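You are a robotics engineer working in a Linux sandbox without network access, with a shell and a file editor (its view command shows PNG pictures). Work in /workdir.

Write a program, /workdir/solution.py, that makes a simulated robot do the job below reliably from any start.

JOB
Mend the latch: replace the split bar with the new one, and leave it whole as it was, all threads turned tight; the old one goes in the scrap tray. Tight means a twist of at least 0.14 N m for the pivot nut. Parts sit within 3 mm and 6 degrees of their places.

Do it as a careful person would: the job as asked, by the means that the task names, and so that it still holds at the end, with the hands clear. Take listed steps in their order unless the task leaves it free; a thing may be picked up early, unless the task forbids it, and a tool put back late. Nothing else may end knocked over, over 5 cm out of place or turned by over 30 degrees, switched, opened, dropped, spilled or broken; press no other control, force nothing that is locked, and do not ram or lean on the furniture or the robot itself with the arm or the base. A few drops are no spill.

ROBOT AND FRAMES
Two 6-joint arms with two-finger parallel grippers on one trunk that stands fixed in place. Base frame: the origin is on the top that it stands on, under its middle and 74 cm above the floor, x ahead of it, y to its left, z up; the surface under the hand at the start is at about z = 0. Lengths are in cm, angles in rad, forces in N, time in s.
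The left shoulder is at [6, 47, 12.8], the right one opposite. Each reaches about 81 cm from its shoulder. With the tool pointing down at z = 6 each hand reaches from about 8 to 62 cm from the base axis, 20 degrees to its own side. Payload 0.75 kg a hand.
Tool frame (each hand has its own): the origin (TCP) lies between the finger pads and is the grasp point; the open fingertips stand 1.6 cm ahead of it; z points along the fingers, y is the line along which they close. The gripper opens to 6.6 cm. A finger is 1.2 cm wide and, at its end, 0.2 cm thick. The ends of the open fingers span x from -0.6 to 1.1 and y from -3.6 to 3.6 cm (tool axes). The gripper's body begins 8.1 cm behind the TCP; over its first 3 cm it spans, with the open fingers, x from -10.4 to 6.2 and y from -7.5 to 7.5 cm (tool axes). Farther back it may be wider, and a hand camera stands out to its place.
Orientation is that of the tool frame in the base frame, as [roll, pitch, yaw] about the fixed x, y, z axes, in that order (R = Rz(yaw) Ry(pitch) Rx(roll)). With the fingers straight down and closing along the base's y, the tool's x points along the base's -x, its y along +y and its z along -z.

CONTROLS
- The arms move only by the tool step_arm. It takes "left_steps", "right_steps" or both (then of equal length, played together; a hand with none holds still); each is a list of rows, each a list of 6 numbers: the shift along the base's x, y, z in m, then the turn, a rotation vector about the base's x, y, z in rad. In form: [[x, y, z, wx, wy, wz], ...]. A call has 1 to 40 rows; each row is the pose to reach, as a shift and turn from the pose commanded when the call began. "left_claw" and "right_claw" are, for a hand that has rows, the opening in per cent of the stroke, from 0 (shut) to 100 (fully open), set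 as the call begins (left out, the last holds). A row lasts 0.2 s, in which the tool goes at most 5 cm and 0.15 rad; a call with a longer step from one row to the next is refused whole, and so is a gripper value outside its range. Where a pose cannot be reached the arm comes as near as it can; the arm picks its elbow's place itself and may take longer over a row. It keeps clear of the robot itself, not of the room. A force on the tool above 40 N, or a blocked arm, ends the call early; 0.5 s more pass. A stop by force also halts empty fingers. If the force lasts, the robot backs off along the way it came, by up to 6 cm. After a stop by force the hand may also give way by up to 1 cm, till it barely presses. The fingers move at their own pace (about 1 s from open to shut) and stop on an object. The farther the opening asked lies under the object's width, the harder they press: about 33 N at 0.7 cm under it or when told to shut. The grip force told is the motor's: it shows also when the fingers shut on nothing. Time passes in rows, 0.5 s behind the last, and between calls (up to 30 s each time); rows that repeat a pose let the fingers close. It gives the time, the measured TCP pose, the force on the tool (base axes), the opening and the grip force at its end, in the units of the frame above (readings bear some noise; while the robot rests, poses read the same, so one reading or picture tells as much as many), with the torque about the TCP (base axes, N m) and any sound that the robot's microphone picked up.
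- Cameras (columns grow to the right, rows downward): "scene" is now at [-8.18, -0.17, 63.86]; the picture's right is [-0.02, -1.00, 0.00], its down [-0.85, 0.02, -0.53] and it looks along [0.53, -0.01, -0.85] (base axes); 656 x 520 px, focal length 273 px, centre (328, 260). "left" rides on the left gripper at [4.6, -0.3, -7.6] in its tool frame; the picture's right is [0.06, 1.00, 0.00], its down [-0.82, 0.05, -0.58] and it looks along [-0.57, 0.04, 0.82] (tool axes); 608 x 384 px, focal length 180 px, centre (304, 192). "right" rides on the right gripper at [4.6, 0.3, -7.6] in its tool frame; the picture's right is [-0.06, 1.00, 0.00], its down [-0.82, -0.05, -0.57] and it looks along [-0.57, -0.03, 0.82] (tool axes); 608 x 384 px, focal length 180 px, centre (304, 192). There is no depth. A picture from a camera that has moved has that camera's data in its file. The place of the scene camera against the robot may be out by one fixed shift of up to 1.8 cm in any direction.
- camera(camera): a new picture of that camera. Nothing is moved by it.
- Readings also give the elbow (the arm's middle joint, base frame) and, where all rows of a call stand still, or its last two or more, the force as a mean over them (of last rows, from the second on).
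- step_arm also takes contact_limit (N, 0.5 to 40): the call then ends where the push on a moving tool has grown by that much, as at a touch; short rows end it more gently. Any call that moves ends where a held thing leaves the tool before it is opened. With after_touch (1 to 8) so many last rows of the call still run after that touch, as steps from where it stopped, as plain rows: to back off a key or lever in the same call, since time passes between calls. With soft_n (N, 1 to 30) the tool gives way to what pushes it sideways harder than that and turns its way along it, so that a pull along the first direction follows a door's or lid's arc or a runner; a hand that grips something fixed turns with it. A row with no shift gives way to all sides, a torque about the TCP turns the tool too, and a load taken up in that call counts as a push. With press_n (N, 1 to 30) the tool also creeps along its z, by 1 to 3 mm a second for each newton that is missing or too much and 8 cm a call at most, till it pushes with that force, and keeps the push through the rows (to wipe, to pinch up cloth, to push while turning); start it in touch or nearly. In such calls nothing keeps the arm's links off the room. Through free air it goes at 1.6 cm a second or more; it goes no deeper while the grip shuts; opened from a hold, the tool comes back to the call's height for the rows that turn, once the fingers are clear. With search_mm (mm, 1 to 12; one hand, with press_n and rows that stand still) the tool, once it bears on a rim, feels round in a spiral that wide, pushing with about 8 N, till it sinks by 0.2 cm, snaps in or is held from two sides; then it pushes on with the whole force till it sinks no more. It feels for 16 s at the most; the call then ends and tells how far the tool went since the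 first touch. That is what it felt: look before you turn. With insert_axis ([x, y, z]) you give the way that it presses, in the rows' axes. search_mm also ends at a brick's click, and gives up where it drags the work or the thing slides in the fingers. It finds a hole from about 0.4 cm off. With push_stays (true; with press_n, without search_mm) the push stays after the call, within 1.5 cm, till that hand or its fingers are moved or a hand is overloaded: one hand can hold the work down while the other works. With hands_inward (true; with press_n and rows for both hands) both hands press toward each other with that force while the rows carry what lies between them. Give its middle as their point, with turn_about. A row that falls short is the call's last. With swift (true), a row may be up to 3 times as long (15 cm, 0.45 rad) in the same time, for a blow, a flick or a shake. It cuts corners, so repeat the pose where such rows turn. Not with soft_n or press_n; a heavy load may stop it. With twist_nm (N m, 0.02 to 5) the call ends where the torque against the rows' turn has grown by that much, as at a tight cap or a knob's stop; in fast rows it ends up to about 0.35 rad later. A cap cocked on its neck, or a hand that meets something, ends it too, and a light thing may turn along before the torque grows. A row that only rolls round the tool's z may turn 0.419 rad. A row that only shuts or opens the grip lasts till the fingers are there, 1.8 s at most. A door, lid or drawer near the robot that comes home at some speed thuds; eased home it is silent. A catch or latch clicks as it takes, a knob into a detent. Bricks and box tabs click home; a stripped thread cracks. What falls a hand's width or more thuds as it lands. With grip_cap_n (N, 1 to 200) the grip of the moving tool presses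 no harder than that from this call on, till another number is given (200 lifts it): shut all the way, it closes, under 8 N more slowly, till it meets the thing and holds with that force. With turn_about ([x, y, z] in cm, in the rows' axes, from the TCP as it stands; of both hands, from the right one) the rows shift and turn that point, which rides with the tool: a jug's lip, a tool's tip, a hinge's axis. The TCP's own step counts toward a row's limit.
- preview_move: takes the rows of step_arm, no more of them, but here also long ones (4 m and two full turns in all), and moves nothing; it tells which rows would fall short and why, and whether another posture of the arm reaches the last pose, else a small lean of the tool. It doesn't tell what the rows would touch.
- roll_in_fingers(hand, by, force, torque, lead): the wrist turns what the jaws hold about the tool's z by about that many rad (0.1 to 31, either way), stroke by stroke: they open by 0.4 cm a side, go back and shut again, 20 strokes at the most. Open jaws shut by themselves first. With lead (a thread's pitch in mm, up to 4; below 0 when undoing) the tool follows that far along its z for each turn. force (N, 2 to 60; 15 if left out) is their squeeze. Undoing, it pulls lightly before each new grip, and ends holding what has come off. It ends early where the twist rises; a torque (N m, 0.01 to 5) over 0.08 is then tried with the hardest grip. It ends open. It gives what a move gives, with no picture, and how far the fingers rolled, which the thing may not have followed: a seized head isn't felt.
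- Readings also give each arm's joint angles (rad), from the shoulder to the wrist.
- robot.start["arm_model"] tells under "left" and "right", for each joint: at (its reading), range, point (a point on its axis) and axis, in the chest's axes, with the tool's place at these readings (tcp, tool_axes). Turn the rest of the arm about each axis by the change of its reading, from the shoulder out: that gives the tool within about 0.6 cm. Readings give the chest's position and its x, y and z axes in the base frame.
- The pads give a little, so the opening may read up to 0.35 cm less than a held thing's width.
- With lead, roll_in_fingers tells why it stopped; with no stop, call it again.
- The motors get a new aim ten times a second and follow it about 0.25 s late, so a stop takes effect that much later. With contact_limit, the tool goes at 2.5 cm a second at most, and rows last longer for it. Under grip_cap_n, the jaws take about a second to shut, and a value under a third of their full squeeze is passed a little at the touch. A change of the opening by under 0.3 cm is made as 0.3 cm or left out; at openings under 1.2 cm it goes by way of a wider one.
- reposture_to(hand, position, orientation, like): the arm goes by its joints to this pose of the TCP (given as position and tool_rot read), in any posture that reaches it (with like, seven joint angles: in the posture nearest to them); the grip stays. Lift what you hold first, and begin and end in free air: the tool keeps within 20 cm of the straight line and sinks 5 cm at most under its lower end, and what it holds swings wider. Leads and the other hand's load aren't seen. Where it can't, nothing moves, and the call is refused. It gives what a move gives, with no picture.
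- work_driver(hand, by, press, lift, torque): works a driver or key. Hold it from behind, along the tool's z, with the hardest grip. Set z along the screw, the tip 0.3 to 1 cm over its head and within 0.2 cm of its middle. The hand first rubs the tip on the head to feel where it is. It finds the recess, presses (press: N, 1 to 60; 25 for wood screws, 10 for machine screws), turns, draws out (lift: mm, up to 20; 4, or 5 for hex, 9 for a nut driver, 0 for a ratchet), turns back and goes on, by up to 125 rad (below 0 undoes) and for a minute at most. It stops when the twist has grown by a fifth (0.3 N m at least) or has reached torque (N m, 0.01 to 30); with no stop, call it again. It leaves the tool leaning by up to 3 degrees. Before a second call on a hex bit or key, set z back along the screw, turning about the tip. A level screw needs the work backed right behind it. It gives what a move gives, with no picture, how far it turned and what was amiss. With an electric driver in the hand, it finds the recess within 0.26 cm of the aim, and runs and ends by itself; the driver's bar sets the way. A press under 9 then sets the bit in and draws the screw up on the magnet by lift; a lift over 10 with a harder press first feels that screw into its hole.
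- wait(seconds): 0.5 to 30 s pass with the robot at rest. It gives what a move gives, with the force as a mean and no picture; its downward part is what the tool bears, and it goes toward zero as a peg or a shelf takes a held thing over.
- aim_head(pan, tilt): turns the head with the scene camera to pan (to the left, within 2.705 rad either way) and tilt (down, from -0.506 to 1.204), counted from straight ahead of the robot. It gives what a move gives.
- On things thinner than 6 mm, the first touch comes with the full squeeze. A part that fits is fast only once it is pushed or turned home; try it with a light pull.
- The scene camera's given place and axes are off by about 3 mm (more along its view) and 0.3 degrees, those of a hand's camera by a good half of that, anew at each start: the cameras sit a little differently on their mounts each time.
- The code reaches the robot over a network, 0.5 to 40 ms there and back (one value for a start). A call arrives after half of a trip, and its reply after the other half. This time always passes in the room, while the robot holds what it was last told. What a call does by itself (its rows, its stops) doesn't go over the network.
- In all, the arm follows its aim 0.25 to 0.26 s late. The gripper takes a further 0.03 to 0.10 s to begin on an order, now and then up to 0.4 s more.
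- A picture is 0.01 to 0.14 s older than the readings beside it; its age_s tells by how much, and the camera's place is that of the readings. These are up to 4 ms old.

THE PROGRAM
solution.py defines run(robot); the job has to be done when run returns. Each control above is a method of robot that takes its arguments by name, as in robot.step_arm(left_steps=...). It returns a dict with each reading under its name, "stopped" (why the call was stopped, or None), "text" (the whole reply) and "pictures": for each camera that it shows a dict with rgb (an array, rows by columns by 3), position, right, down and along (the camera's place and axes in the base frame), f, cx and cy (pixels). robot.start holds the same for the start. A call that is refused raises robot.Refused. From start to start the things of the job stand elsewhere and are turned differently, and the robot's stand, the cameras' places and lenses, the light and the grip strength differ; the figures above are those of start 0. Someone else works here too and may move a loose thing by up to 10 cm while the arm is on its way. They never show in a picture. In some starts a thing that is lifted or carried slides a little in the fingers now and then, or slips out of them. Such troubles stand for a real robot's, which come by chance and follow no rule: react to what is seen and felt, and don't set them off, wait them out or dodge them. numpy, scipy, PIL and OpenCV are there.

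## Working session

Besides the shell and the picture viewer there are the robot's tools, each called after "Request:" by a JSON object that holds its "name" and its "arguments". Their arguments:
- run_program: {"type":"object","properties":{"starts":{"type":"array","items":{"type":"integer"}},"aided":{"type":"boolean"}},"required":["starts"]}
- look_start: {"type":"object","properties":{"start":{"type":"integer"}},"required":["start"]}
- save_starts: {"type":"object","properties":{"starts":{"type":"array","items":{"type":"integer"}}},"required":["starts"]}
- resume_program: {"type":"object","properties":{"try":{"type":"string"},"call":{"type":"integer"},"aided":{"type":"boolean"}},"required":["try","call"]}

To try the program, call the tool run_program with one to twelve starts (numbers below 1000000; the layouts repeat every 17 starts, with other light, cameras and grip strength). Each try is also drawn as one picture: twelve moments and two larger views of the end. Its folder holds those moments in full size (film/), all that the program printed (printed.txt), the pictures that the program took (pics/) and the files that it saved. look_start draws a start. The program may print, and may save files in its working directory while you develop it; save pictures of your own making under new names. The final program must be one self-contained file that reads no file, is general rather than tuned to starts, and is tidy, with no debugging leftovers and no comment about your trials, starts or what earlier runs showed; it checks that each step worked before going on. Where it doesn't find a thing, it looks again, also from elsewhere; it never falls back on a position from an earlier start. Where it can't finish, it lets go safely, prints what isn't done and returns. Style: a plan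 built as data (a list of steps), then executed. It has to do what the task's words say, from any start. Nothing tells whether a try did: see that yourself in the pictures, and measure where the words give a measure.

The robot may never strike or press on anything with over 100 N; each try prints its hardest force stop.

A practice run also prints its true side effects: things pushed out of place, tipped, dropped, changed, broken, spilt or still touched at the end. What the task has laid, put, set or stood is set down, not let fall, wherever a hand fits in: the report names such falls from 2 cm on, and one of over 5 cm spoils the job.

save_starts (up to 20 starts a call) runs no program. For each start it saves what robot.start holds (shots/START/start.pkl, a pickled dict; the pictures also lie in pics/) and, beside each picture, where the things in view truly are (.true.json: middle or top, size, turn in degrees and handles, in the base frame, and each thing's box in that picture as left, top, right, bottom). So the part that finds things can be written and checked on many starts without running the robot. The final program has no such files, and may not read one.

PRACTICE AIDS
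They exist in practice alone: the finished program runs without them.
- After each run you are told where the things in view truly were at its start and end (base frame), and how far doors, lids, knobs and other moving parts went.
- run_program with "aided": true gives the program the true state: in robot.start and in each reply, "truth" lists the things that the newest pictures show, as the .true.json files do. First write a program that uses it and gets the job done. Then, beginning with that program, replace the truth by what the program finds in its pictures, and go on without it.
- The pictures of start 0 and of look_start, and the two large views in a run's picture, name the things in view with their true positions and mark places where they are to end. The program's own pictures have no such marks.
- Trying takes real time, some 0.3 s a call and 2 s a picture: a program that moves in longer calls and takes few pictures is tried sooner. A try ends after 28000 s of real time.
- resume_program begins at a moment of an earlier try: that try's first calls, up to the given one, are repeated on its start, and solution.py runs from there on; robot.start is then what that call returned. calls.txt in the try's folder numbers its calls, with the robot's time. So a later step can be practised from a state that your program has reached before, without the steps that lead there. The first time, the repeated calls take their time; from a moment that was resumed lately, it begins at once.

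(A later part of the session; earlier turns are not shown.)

Request:
{"name": "run_program", "arguments": {"starts": [63,64,65,66,67,68,69,70,71,72,73,74]}}

```text
start 63: the program ran to its end; ended at 644 s after 341 calls; force stops 0; side effects: none; picture: runs/043_start63/film.png
truly, at the start (base frame, cm): new bar middle [15.4, 3.5, 2.0], turned -57.0 degrees; latch staple middle [38.3, -8.0, 3.6], turned -90.0 degrees; latch keeper middle [35.0, -16.6, 3.6], turned -90.0 degrees; pivot nut middle [37.7, 8.0, 4.9], turned -90.0 degrees; split bar middle [37.7, -4.0, 4.2], turned -90.0 degrees; latch scrap top [36.7, -32.0, 0.4], turned -90.0 degrees; latch leaflet middle [56.9, 0.9, 13.3], turned -88.0 degrees; scrap tray middle [36.7, -32.0, 1.5], turned -90.0 degrees; front shoe middle [24.4, 37.1, 2.5], turned -90.0 degrees
truly, at the end (base frame, cm): new bar middle [37.6, -3.9, 4.2], turned -90.0 degrees; latch staple middle [38.3, -8.0, 3.6], turned -90.0 degrees; latch keeper middle [35.0, -16.6, 3.6], turned -90.0 degrees; pivot nut middle [37.7, 8.0, 4.9], turned 126.0 degrees; split bar middle [36.9, -32.2, 2.4], turned 179.0 degrees; latch scrap top [36.7, -31.9, 0.4], turned -90.0 degrees; front shoe middle [24.4, 37.1, 2.5], turned -90.0 degrees; shoe spring middle [26.3, 42.9, 1.4], turned -90.0 degrees; shoe spring middle [22.5, 42.9, 1.4], turned -90.0 degrees; scrap tray middle [36.7, -31.9, 1.5], turned -90.0 degrees; drum clamp plate middle [24.4, 64.8, 2.2], turned -90.0 degrees
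Done: find the latch, the tray and the new bar
Done: unscrew the pivot nut and lay it aside
Done: pull the staple off and lay it aside
Mishap: the old bar has moved
Done: lay the split bar in the scrap tray
Done: set the new bar on the stud
Done: press the staple back on
Done: close the latch
Done: start the pivot nut on its thread
The pivot nut took a twist of 0.38 N m.
Done: turn the pivot nut tight
Done: press the keeper home if it was knocked loose
Done: look the work over and take the hands clear

start 64: the program ran to its end; ended at 678 s after 334 calls; force stops 0; side effects: none; picture: runs/043_start64/film.png
truly, at the start (base frame, cm): new bar middle [18.4, 14.3, 2.0], turned 51.0 degrees; latch staple middle [38.3, 2.0, 3.6], turned -90.0 degrees; latch keeper middle [35.0, -6.6, 3.6], turned -90.0 degrees; pivot nut middle [37.7, 18.0, 4.9], turned -90.0 degrees; split bar middle [37.7, 6.0, 4.2], turned -90.0 degrees; latch scrap top [36.7, -22.0, 0.4], turned -90.0 degrees; scrap tray middle [36.7, -22.0, 1.5], turned -90.0 degrees; latch leaflet middle [58.6, 8.2, 13.3], turned -82.0 degrees; front shoe middle [24.4, 47.1, 2.5], turned -90.0 degrees; shoe spring middle [26.3, 52.9, 1.4], turned -90.0 degrees
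truly, at the end (base frame, cm): new bar middle [37.7, 6.0, 4.2], turned -90.0 degrees; latch staple middle [38.3, 2.0, 3.6], turned -90.0 degrees; latch keeper middle [35.0, -6.6, 3.6], turned -90.0 degrees; pivot nut middle [37.7, 18.0, 4.9], turned -174.0 degrees; split bar middle [36.9, -22.1, 2.4], turned 180.0 degrees; latch scrap top [36.7, -22.1, 0.4], turned -90.0 degrees; front shoe middle [24.4, 47.1, 2.5], turned -90.0 degrees; shoe spring middle [22.5, 52.9, 1.4], turned -90.0 degrees; shoe spring middle [26.3, 52.9, 1.4], turned -90.0 degrees; scrap tray middle [36.7, -22.1, 1.5], turned -90.0 degrees; drum clamp plate middle [24.4, 74.8, 2.2], turned -90.0 degrees
Done: find the latch, the tray and the new bar
Done: unscrew the pivot nut and lay it aside
Done: pull the staple off and lay it aside
Done: lay the split bar in the scrap tray
Mishap: the new bar has moved
Mishap: the new bar has moved
Done: set the new bar on the stud
Done: press the staple back on
Done: close the latch
Done: start the pivot nut on its thread
The pivot nut took a twist of 0.46 N m.
Done: turn the pivot nut tight
Done: press the keeper home if it was knocked loose
Done: look the work over and take the hands clear

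start 65: the program ran to its end; ended at 575 s after 321 calls; force stops 0; side effects: none; picture: runs/043_start65/film.png
truly, at the start (base frame, cm): new bar middle [20.4, 3.8, 2.0], turned 69.0 degrees; latch staple middle [38.3, 2.0, 3.6], turned -90.0 degrees; latch keeper middle [35.0, -6.6, 3.6], turned -90.0 degrees; pivot nut middle [37.7, 18.0, 4.9], turned -90.0 degrees; split bar middle [37.7, 6.0, 4.2], turned -90.0 degrees; latch scrap top [36.7, -22.0, 0.4], turned -90.0 degrees; scrap tray middle [36.7, -22.0, 1.5], turned -90.0 degrees; latch leaflet middle [59.1, 6.7, 13.3], turned -94.0 degrees; front shoe middle [24.4, 47.1, 2.5], turned -90.0 degrees
truly, at the end (base frame, cm): new bar middle [37.7, 6.0, 4.2], turned -90.0 degrees; latch staple middle [38.3, 2.0, 3.6], turned -90.0 degrees; latch keeper middle [35.0, -6.6, 3.6], turned -90.0 degrees; pivot nut middle [37.7, 18.0, 4.9], turned 141.0 degrees; split bar middle [36.8, -22.0, 2.4], turned 180.0 degrees; latch scrap top [36.7, -22.0, 0.4], turned -90.0 degrees; front shoe middle [24.4, 47.1, 2.5], turned -90.0 degrees; shoe spring middle [22.5, 52.9, 1.4], turned -90.0 degrees; shoe spring middle [26.3, 52.9, 1.4], turned -90.0 degrees; scrap tray middle [36.7, -22.0, 1.5], turned -90.0 degrees; drum clamp plate middle [24.4, 74.8, 2.2], turned -90.0 degrees
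Done: find the latch, the tray and the new bar
Done: unscrew the pivot nut and lay it aside
Done: pull the staple off and lay it aside
Done: lay the split bar in the scrap tray
Done: set the new bar on the stud
Done: press the staple back on
Done: close the latch
Done: start the pivot nut on its thread
The pivot nut took a twist of 0.52 N m.
Done: turn the pivot nut tight
Done: press the keeper home if it was knocked loose
Done: look the work over and take the hands clear

start 66: the program ran to its end; ended at 577 s after 325 calls; force stops 0; side effects: none; picture: runs/043_start66/film.png
truly, at the start (base frame, cm): new bar middle [18.9, 12.7, 2.0], turned -54.0 degrees; latch staple middle [38.3, 2.0, 3.6], turned -90.0 degrees; latch keeper middle [35.0, -6.6, 3.6], turned -90.0 degrees; pivot nut middle [37.7, 18.0, 4.9], turned -90.0 degrees; split bar middle [37.7, 6.0, 4.2], turned -90.0 degrees; latch scrap top [36.7, -22.0, 0.4], turned -90.0 degrees; scrap tray middle [36.7, -22.0, 1.5], turned -90.0 degrees; latch leaflet middle [57.0, 14.6, 13.3], turned -89.0 degrees; front shoe middle [24.4, 47.1, 2.5], turned -90.0 degrees; shoe spring middle [26.3, 52.9, 1.4], turned -90.0 degrees
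truly, at the end (base frame, cm): new bar middle [37.7, 6.0, 4.2], turned -90.0 degrees; latch staple middle [38.3, 2.0, 3.6], turned -90.0 degrees; latch keeper middle [35.0, -6.6, 3.6], turned -90.0 degrees; pivot nut middle [37.7, 18.0, 4.9], turned 32.0 degrees; split bar middle [36.7, -22.3, 2.4], turned 179.0 degrees; latch scrap top [36.7, -22.0, 0.4], turned -90.0 degrees; front shoe middle [24.4, 47.1, 2.5], turned -90.0 degrees; shoe spring middle [26.3, 52.9, 1.4], turned -90.0 degrees; shoe spring middle [22.5, 52.9, 1.4], turned -90.0 degrees; scrap tray middle [36.7, -22.0, 1.5], turned -90.0 degrees; latch leaflet middle [57.0, 14.6, 13.3], turned -89.0 degrees
Done: find the latch, the tray and the new bar
Done: unscrew the pivot nut and lay it aside
Done: pull the staple off and lay it aside
Done: lay the split bar in the scrap tray
Done: set the new bar on the stud
Done: press the staple back on
Done: close the latch
Done: start the pivot nut on its thread
The pivot nut took a twist of 0.36 N m.
Done: turn the pivot nut tight
Done: press the keeper home if it was knocked loose
Done: look the work over and take the hands clear

start 67: the program ran to its end; ended at 631 s after 337 calls; force stops 0; side effects: none; picture: runs/043_start67/film.png
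truly, at the start (base frame, cm): new bar middle [17.4, -6.2, 2.0], turned 128.0 degrees; latch staple middle [38.3, -18.0, 3.6], turned -90.0 degrees; latch keeper middle [35.0, -26.6, 3.6], turned -90.0 degrees; pivot nut middle [37.7, -2.0, 4.9], turned -90.0 degrees; split bar middle [37.7, -14.0, 4.2], turned -90.0 degrees; latch scrap top [36.7, -42.0, 0.4], turned -90.0 degrees; scrap tray middle [36.7, -42.0, 1.5], turned -90.0 degrees; drum clamp plate middle [24.4, 54.8, 2.2], turned -90.0 degrees; setting plate middle [24.4, 60.0, 2.1], turned -90.0 degrees; shoe spring middle [26.3, 32.9, 1.4], turned -90.0 degrees; shoe spring middle [22.5, 32.9, 1.4], turned -90.0 degrees; front shoe middle [24.4, 27.1, 2.5], turned -90.0 degrees
truly, at the end (base frame, cm): new bar middle [37.7, -14.0, 4.2], turned -90.0 degrees; latch staple middle [38.3, -18.0, 3.6], turned -90.0 degrees; latch keeper middle [35.0, -26.6, 3.6], turned -90.0 degrees; pivot nut middle [37.7, -2.0, 4.9], turned -130.0 degrees; split bar middle [37.2, -41.3, 2.4], turned 1.0 degrees; latch scrap top [36.7, -42.0, 0.4], turned -90.0 degrees; front shoe middle [24.4, 27.1, 2.5], turned -90.0 degrees; shoe spring middle [22.5, 32.9, 1.4], turned -90.0 degrees; shoe spring middle [26.3, 32.9, 1.4], turned -90.0 degrees; scrap tray middle [36.7, -42.0, 1.5], turned -90.0 degrees; drum clamp plate middle [24.4, 54.8, 2.2], turned -90.0 degrees; setting plate middle [24.4, 60.0, 2.1], turned -90.0 degrees
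Done: find the latch, the tray and the new bar
Done: unscrew the pivot nut and lay it aside
Done: pull the staple off and lay it aside
Done: lay the split bar in the scrap tray
Done: set the new bar on the stud
Done: press the staple back on
Done: close the latch
Done: start the pivot nut on its thread
The pivot nut took a twist of 0.39 N m.
Done: turn the pivot nut tight
Done: press the keeper home if it was knocked loose
Done: look the work over and take the hands clear

start 68: the program ran to its end; ended at 633 s after 346 calls; force stops 0; side effects: none; picture: runs/043_start68/film.png
truly, at the start (base frame, cm): new bar middle [30.8, -11.5, 2.0], turned -176.0 degrees; latch staple middle [38.3, 2.0, 3.6], turned -90.0 degrees; latch keeper middle [35.0, -6.6, 3.6], turned -90.0 degrees; pivot nut middle [37.7, 18.0, 4.9], turned -90.0 degrees; split bar middle [37.7, 6.0, 4.2], turned -90.0 degrees; latch scrap top [36.7, -22.0, 0.4], turned -90.0 degrees; scrap tray middle [36.7, -22.0, 1.5], turned -90.0 degrees; latch leaflet middle [59.8, 11.9, 13.3], turned -89.0 degrees; front shoe middle [24.4, 47.1, 2.5], turned -90.0 degrees; shoe spring middle [26.3, 52.9, 1.4], turned -90.0 degrees; shoe spring middle [22.5, 52.9, 1.4], turned -90.0 degrees
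truly, at the end (base frame, cm): new bar middle [37.7, 6.0, 4.2], turned -90.0 degrees; latch staple middle [38.3, 2.0, 3.6], turned -90.0 degrees; latch keeper middle [35.0, -6.6, 3.6], turned -90.0 degrees; pivot nut middle [37.7, 18.0, 4.9], turned -173.0 degrees; split bar middle [36.9, -22.0, 2.4], turned -180.0 degrees; latch scrap top [36.7, -22.0, 0.4], turned -90.0 degrees; front shoe middle [24.4, 47.1, 2.5], turned -90.0 degrees; shoe spring middle [22.5, 52.9, 1.4], turned -90.0 degrees; scrap tray middle [36.7, -22.0, 1.5], turned -90.0 degrees
Done: find the latch, the tray and the new bar
Done: unscrew the pivot nut and lay it aside
Done: pull the staple off and lay it aside
Done: lay the split bar in the scrap tray
Done: set the new bar on the stud
Done: press the staple back on
Done: close the latch
Done: start the pivot nut on its thread
The pivot nut took a twist of 0.43 N m.
Done: turn the pivot nut tight
Done: press the keeper home if it was knocked loose
Done: look the work over and take the hands clear

start 69: the program ran to its end; ended at 677 s after 351 calls; force stops 0; side effects: none; picture: runs/043_start69/film.png
truly, at the start (base frame, cm): new bar middle [14.8, 13.3, 2.0], turned 68.0 degrees; latch staple middle [38.3, 2.0, 3.6], turned -90.0 degrees; latch keeper middle [35.0, -6.6, 3.6], turned -90.0 degrees; pivot nut middle [37.7, 18.0, 4.9], turned -90.0 degrees; split bar middle [37.7, 6.0, 4.2], turned -90.0 degrees; latch scrap top [36.7, -22.0, 0.4], turned -90.0 degrees; latch leaflet middle [58.7, 12.2, 13.3], turned -90.0 degrees; scrap tray middle [36.7, -22.0, 1.5], turned -90.0 degrees; front shoe middle [24.4, 47.1, 2.5], turned -90.0 degrees; shoe spring middle [26.3, 52.9, 1.4], turned -90.0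 degrees
truly, at the end (base frame, cm): new bar middle [37.6, 6.1, 4.2], turned -90.0 degrees; latch staple middle [38.3, 2.0, 3.6], turned -90.0 degrees; latch keeper middle [35.0, -6.6, 3.6], turned -90.0 degrees; pivot nut middle [37.7, 18.0, 4.9], turned 141.0 degrees; split bar middle [36.7, -22.4, 2.4], turned 179.0 degrees; latch scrap top [36.7, -22.0, 0.4], turned -90.0 degrees; front shoe middle [24.4, 47.1, 2.5], turned -90.0 degrees; shoe spring middle [26.3, 52.9, 1.4], turned -90.0 degrees; shoe spring middle [22.5, 52.9, 1.4], turned -90.0 degrees; scrap tray middle [36.7, -22.0, 1.5], turned -90.0 degrees; latch leaflet middle [58.7, 12.2, 13.3], turned -90.0 degrees
Done: find the latch, the tray and the new bar
Done: unscrew the pivot nut and lay it aside
Done: pull the staple off and lay it aside
Done: lay the split bar in the scrap tray
Done: set the new bar on the stud
Done: press the staple back on
Done: close the latch
Done: start the pivot nut on its thread
The pivot nut took a twist of 0.40 N m.
Done: turn the pivot nut tight
Done: press the keeper home if it was knocked loose
Done: look the work over and take the hands clear

start 70: the program ran to its end; ended at 618 s after 331 calls; force stops 0; side effects: none; picture: runs/043_start70/film.png
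truly, at the start (base frame, cm): new bar middle [24.6, 13.2, 2.0], turned 88.0 degrees; latch staple middle [38.3, 2.0, 3.6], turned -90.0 degrees; latch keeper middle [35.0, -6.6, 3.6], turned -90.0 degrees; pivot nut middle [37.7, 18.0, 4.9], turned -90.0 degrees; split bar middle [37.7, 6.0, 4.2], turned -90.0 degrees; latch scrap top [36.7, -22.0, 0.4], turned -90.0 degrees; scrap tray middle [36.7, -22.0, 1.5], turned -90.0 degrees; latch leaflet middle [57.9, 17.4, 13.3], turned -92.0 degrees; front shoe middle [24.4, 47.1, 2.5], turned -90.0 degrees; shoe spring middle [26.3, 52.9, 1.4], turned -90.0 degrees; shoe spring middle [22.5, 52.9, 1.4], turned -90.0 degrees
truly, at the end (base frame, cm): new bar middle [37.7, 6.0, 4.2], turned -90.0 degrees; latch staple middle [38.3, 2.0, 3.6], turned -90.0 degrees; latch keeper middle [35.0, -6.6, 3.6], turned -90.0 degrees; pivot nut middle [37.7, 18.0, 4.9], turned -172.0 degrees; split bar middle [36.6, -22.0, 2.4], turned -180.0 degrees; latch scrap top [36.7, -22.0, 0.4], turned -90.0 degrees; front shoe middle [24.4, 47.1, 2.5], turned -90.0 degrees; shoe spring middle [22.5, 52.9, 1.4], turned -90.0 degrees; shoe spring middle [26.3, 52.9, 1.4], turned -90.0 degrees; scrap tray middle [36.7, -22.0, 1.5], turned -90.0 degrees; latch leaflet middle [57.9, 17.4, 13.3], turned -92.0 degrees
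Done: find the latch, the tray and the new bar
Done: unscrew the pivot nut and lay it aside
Done: pull the staple off and lay it aside
Done: lay the split bar in the scrap tray
Done: set the new bar on the stud
Mishap: the staple has moved
Done: press the staple back on
Done: close the latch
Done: start the pivot nut on its thread
The pivot nut took a twist of 0.34 N m.
Done: turn the pivot nut tight
Done: press the keeper home if it was knocked loose
Done: look the work over and take the hands clear

start 71: the program ran to its end; ended at 600 s after 329 calls; force stops 0; side effects: none; picture: runs/043_start71/film.png
truly, at the start (base frame, cm): new bar middle [16.0, -16.4, 2.0], turned 48.0 degrees; latch staple middle [38.3, -18.0, 3.6], turned -90.0 degrees; latch keeper middle [35.0, -26.6, 3.6], turned -90.0 degrees; pivot nut middle [37.7, -2.0, 4.9], turned -90.0 degrees; split bar middle [37.7, -14.0, 4.2], turned -90.0 degrees; latch scrap top [36.7, -42.0, 0.4], turned -90.0 degrees; scrap tray middle [36.7, -42.0, 1.5], turned -90.0 degrees; drum clamp plate middle [24.4, 54.8, 2.2], turned -90.0 degrees; setting plate middle [24.4, 60.0, 2.1], turned -90.0 degrees; shoe spring middle [26.3, 32.9, 1.4], turned -90.0 degrees; shoe spring middle [22.5, 32.9, 1.4], turned -90.0 degrees; front shoe middle [24.4, 27.1, 2.5], turned -90.0 degrees
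truly, at the end (base frame, cm): new bar middle [37.7, -14.0, 4.2], turned -90.0 degrees; latch staple middle [38.3, -18.0, 3.6], turned -90.0 degrees; latch keeper middle [35.0, -26.6, 3.6], turned -90.0 degrees; pivot nut middle [37.7, -2.0, 4.9], turned -39.0 degrees; split bar middle [36.9, -41.6, 2.4], turned 1.0 degrees; latch scrap top [36.7, -42.0, 0.4], turned -90.0 degrees; front shoe middle [24.4, 27.1, 2.5], turned -90.0 degrees; shoe spring middle [22.5, 32.9, 1.4], turned -90.0 degrees; shoe spring middle [26.3, 32.9, 1.4], turned -90.0 degrees; scrap tray middle [36.7, -42.0, 1.5], turned -90.0 degrees; drum clamp plate middle [24.4, 54.8, 2.2], turned -90.0 degrees; setting plate middle [24.4, 60.0, 2.1], turned -90.0 degrees
Done: find the latch, the tray and the new bar
Done: unscrew the pivot nut and lay it aside
Done: pull the staple off and lay it aside
Done: lay the split bar in the scrap tray
Done: set the new bar on the stud
Done: press the staple back on
Done: close the latch
Done: start the pivot nut on its thread
The pivot nut took a twist of 0.31 N m.
Done: turn the pivot nut tight
Done: press the keeper home if it was knocked loose
Done: look the work over and take the hands clear

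start 72: the program ran to its end; ended at 616 s after 314 calls; force stops 0; side effects: none; picture: runs/043_start72/film.png
truly, at the start (base frame, cm): new bar middle [16.2, 6.2, 2.0], turned -85.0 degrees; latch staple middle [38.3, 2.0, 3.6], turned -90.0 degrees; latch keeper middle [34.9, -6.6, 3.6], turned -90.0 degrees; pivot nut middle [37.7, 18.0, 4.9], turned -90.0 degrees; split bar middle [37.7, 6.0, 4.2], turned -90.0 degrees; latch scrap top [36.7, -22.0, 0.4], turned -90.0 degrees; scrap tray middle [36.7, -22.0, 1.5], turned -90.0 degrees; latch leaflet middle [57.8, 20.0, 13.3], turned -86.0 degrees; front shoe middle [24.4, 47.1, 2.5], turned -90.0 degrees
truly, at the end (base frame, cm): new bar middle [37.7, 6.0, 4.2], turned -90.0 degrees; latch staple middle [38.3, 2.0, 3.6], turned -90.0 degrees; latch keeper middle [34.9, -6.6, 3.6], turned -90.0 degrees; pivot nut middle [37.7, 18.0, 4.9], turned -174.0 degrees; split bar middle [36.6, -22.2, 2.4], turned 180.0 degrees; latch scrap top [36.7, -22.1, 0.4], turned -90.0 degrees; front shoe middle [24.4, 47.1, 2.5], turned -90.0 degrees; shoe spring middle [22.5, 52.9, 1.4], turned -90.0 degrees; shoe spring middle [26.3, 52.9, 1.4], turned -90.0 degrees; scrap tray middle [36.7, -22.1, 1.5], turned -90.0 degrees; latch leaflet middle [57.8, 20.0, 13.3], turned -86.0 degrees; drum clamp plate middle [24.4, 74.8, 2.2], turned -90.0 degrees
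Done: find the latch, the tray and the new bar
Done: unscrew the pivot nut and lay it aside
Done: pull the staple off and lay it aside
Done: lay the split bar in the scrap tray
Done: set the new bar on the stud
Done: press the staple back on
Done: close the latch
Done: start the pivot nut on its thread
The pivot nut took a twist of 0.40 N m.
Done: turn the pivot nut tight
Done: press the keeper home if it was knocked loose
Done: look the work over and take the hands clear

start 73: the program ran to its end; ended at 637 s after 342 calls; force stops 0; side effects: none; picture: runs/043_start73/film.png
truly, at the start (base frame, cm): new bar middle [17.2, -0.2, 2.0], turned -75.0 degrees; latch staple middle [38.3, 2.0, 3.6], turned -90.0 degrees; latch keeper middle [34.9, -6.6, 3.6], turned -90.0 degrees; pivot nut middle [37.7, 18.0, 4.9], turned -90.0 degrees; split bar middle [37.7, 6.0, 4.2], turned -90.0 degrees; latch scrap top [36.7, -22.0, 0.4], turned -90.0 degrees; scrap tray middle [36.7, -22.0, 1.5], turned -90.0 degrees; latch leaflet middle [58.0, 7.2, 13.3], turned -85.0 degrees; front shoe middle [24.4, 47.1, 2.5], turned -90.0 degrees; shoe spring middle [26.3, 52.9, 1.4], turned -90.0 degrees; shoe spring middle [22.5, 52.9, 1.4], turned -90.0 degrees
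truly, at the end (base frame, cm): new bar middle [37.6, 6.1, 4.2], turned -90.0 degrees; latch staple middle [38.3, 2.0, 3.6], turned -90.0 degrees; latch keeper middle [34.9, -6.6, 3.6], turned -90.0 degrees; pivot nut middle [37.7, 18.0, 4.9], turned -173.0 degrees; split bar middle [37.3, -22.1, 2.4], turned -180.0 degrees; latch scrap top [36.7, -22.0, 0.4], turned -90.0 degrees; front shoe middle [24.4, 47.1, 2.5], turned -90.0 degrees; shoe spring middle [22.5, 52.9, 1.4], turned -90.0 degrees; shoe spring middle [26.3, 52.9, 1.4], turned -90.0 degrees; scrap tray middle [36.7, -22.0, 1.5], turned -90.0 degrees
Done: find the latch, the tray and the new bar
Done: unscrew the pivot nut and lay it aside
Done: pull the staple off and lay it aside
Done: lay the split bar in the scrap tray
Mishap: the new bar slipped out of the left hand
Done: set the new bar on the stud
Mishap: the staple has moved
Done: press the staple back on
Done: close the latch
Done: start the pivot nut on its thread
The pivot nut took a twist of 0.40 N m.
Done: turn the pivot nut tight
Done: press the keeper home if it was knocked loose
Done: look the work over and take the hands clear

start 74: the program ran to its end; ended at 639 s after 321 calls; force stops 0; side effects: none; picture: runs/043_start74/film.png
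truly, at the start (base frame, cm): new bar middle [12.6, -20.9, 2.0], turned -32.0 degrees; latch staple middle [38.3, -18.0, 3.6], turned -90.0 degrees; latch keeper middle [35.0, -26.6, 3.6], turned -90.0 degrees; pivot nut middle [37.7, -2.0, 4.9], turned -90.0 degrees; split bar middle [37.7, -14.0, 4.2], turned -90.0 degrees; latch scrap top [36.7, -42.0, 0.4], turned -90.0 degrees; scrap tray middle [36.7, -42.0, 1.5], turned -90.0 degrees; drum clamp plate middle [24.4, 54.8, 2.2], turned -90.0 degrees; setting plate middle [24.4, 60.0, 2.1], turned -90.0 degrees; shoe spring middle [26.3, 32.9, 1.4], turned -90.0 degrees; shoe spring middle [22.5, 32.9, 1.4], turned -90.0 degrees; front shoe middle [24.4, 27.1, 2.5], turned -90.0 degrees; latch leaflet middle [57.5, -7.8, 13.3], turned -93.0 degrees
truly, at the end (base frame, cm): new bar middle [37.6, -14.0, 4.2], turned -90.0 degrees; latch staple middle [38.3, -18.0, 3.6], turned -90.0 degrees; latch keeper middle [35.0, -26.6, 3.6], turned -90.0 degrees; pivot nut middle [37.7, -2.0, 4.9], turned 145.0 degrees; split bar middle [36.9, -41.6, 2.4], turned 1.0 degrees; latch scrap top [36.7, -42.0, 0.4], turned -90.0 degrees; front shoe middle [24.4, 27.1, 2.5], turned -90.0 degrees; shoe spring middle [22.5, 32.9, 1.4], turned -90.0 degrees; shoe spring middle [26.3, 32.9, 1.4], turned -90.0 degrees; scrap tray middle [36.7, -42.0, 1.5], turned -90.0 degrees; drum clamp plate middle [24.4, 54.8, 2.2], turned -90.0 degrees; setting plate middle [24.4, 60.0, 2.1], turned -90.0 degrees
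Done: find the latch, the tray and the new bar
Done: unscrew the pivot nut and lay it aside
Done: pull the staple off and lay it aside
Done: lay the split bar in the scrap tray
Done: set the new bar on the stud
Done: press the staple back on
Done: close the latch
Mishap: the nut has moved
Done: start the pivot nut on its thread
The pivot nut took a twist of 0.36 N m.
Done: turn the pivot nut tight
Done: press the keeper home if it was knocked loose
Done: look the work over and take the hands clear
```

```bash
cd /workdir && md5sum solution.py dev/final_v43.py && wc -l solution.py && python3 -m py_compile solution.py && echo compiled && grep -nE "open\(|pickle|truth|imwrite|\.save\(|np\.load" solution.py; ls runs | grep ^043; for d in runs/043_start*; do echo "== $d"; tail -n 3 $d/printed.txt; done
```

```text
df4f99851821248144ffde9b868db24f  solution.py
df4f99851821248144ffde9b868db24f  dev/final_v43.py
1834 solution.py
compiled
043_start63
043_start64
043_start65
043_start66
043_start67
043_start68
043_start69
043_start70
043_start71
043_start72
043_start73
043_start74
== runs/043_start63
Done: turn the pivot nut tight
Done: press the keeper home if it was knocked loose
Done: look the work over and take the hands clear
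== runs/043_start64
Done: turn the pivot nut tight
Done: press the keeper home if it was knocked loose
Done: look the work over and take the hands clear
== runs/043_start65
Done: turn the pivot nut tight
Done: press the keeper home if it was knocked loose
Done: look the work over and take the hands clear
== runs/043_start66
Done: turn the pivot nut tight
Done: press the keeper home if it was knocked loose
Done: look the work over and take the hands clear
== runs/043_start67
Done: turn the pivot nut tight
Done: press the keeper home if it was knocked loose
Done: look the work over and take the hands clear
== runs/043_start68
Done: turn the pivot nut tight
Done: press the keeper home if it was knocked loose
Done: look the work over and take the hands clear
== runs/043_start69
Done: turn the pivot nut tight
Done: press the keeper home if it was knocked loose
Done: look the work over and take the hands clear
== runs/043_start70
Done: turn the pivot nut tight
Done: press the keeper home if it was knocked loose
Done: look the work over and take the hands clear
== runs/043_start71
Done: turn the pivot nut tight
Done: press the keeper home if it was knocked loose
Done: look the work over and take the hands clear
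== runs/043_start72
Done: turn the pivot nut tight
Done: press the keeper home if it was knocked loose
Done: look the work over and take the hands clear
== runs/043_start73
Done: turn the pivot nut tight
Done: press the keeper home if it was knocked loose
Done: look the work over and take the hands clear
== runs/043_start74
Done: turn the pivot nut tight
Done: press the keeper home if it was knocked loose
Done: look the work over and take the hands clear
```

View /workdir/runs/043_start73/film.png

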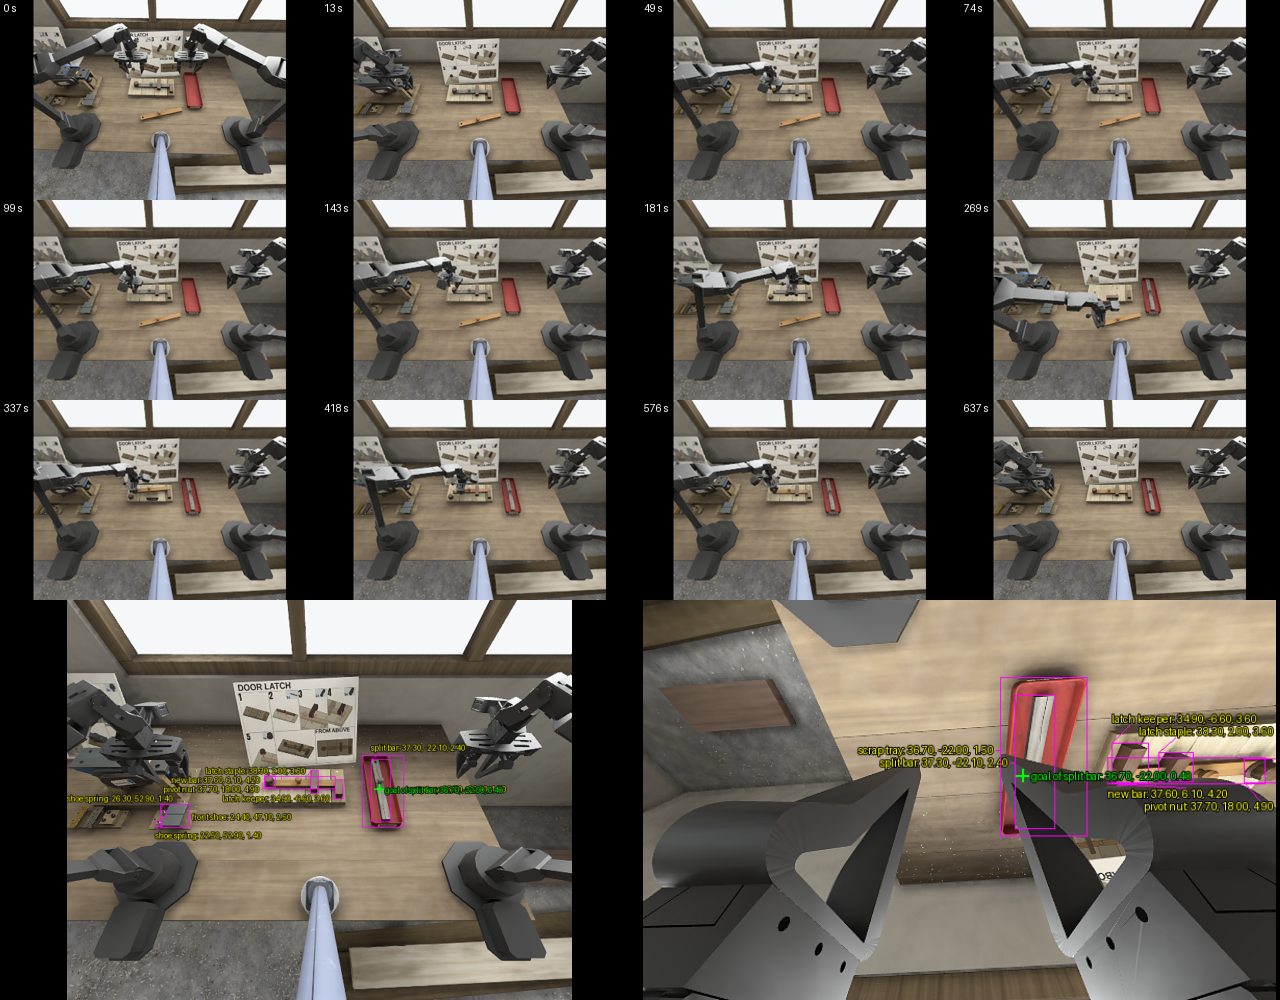

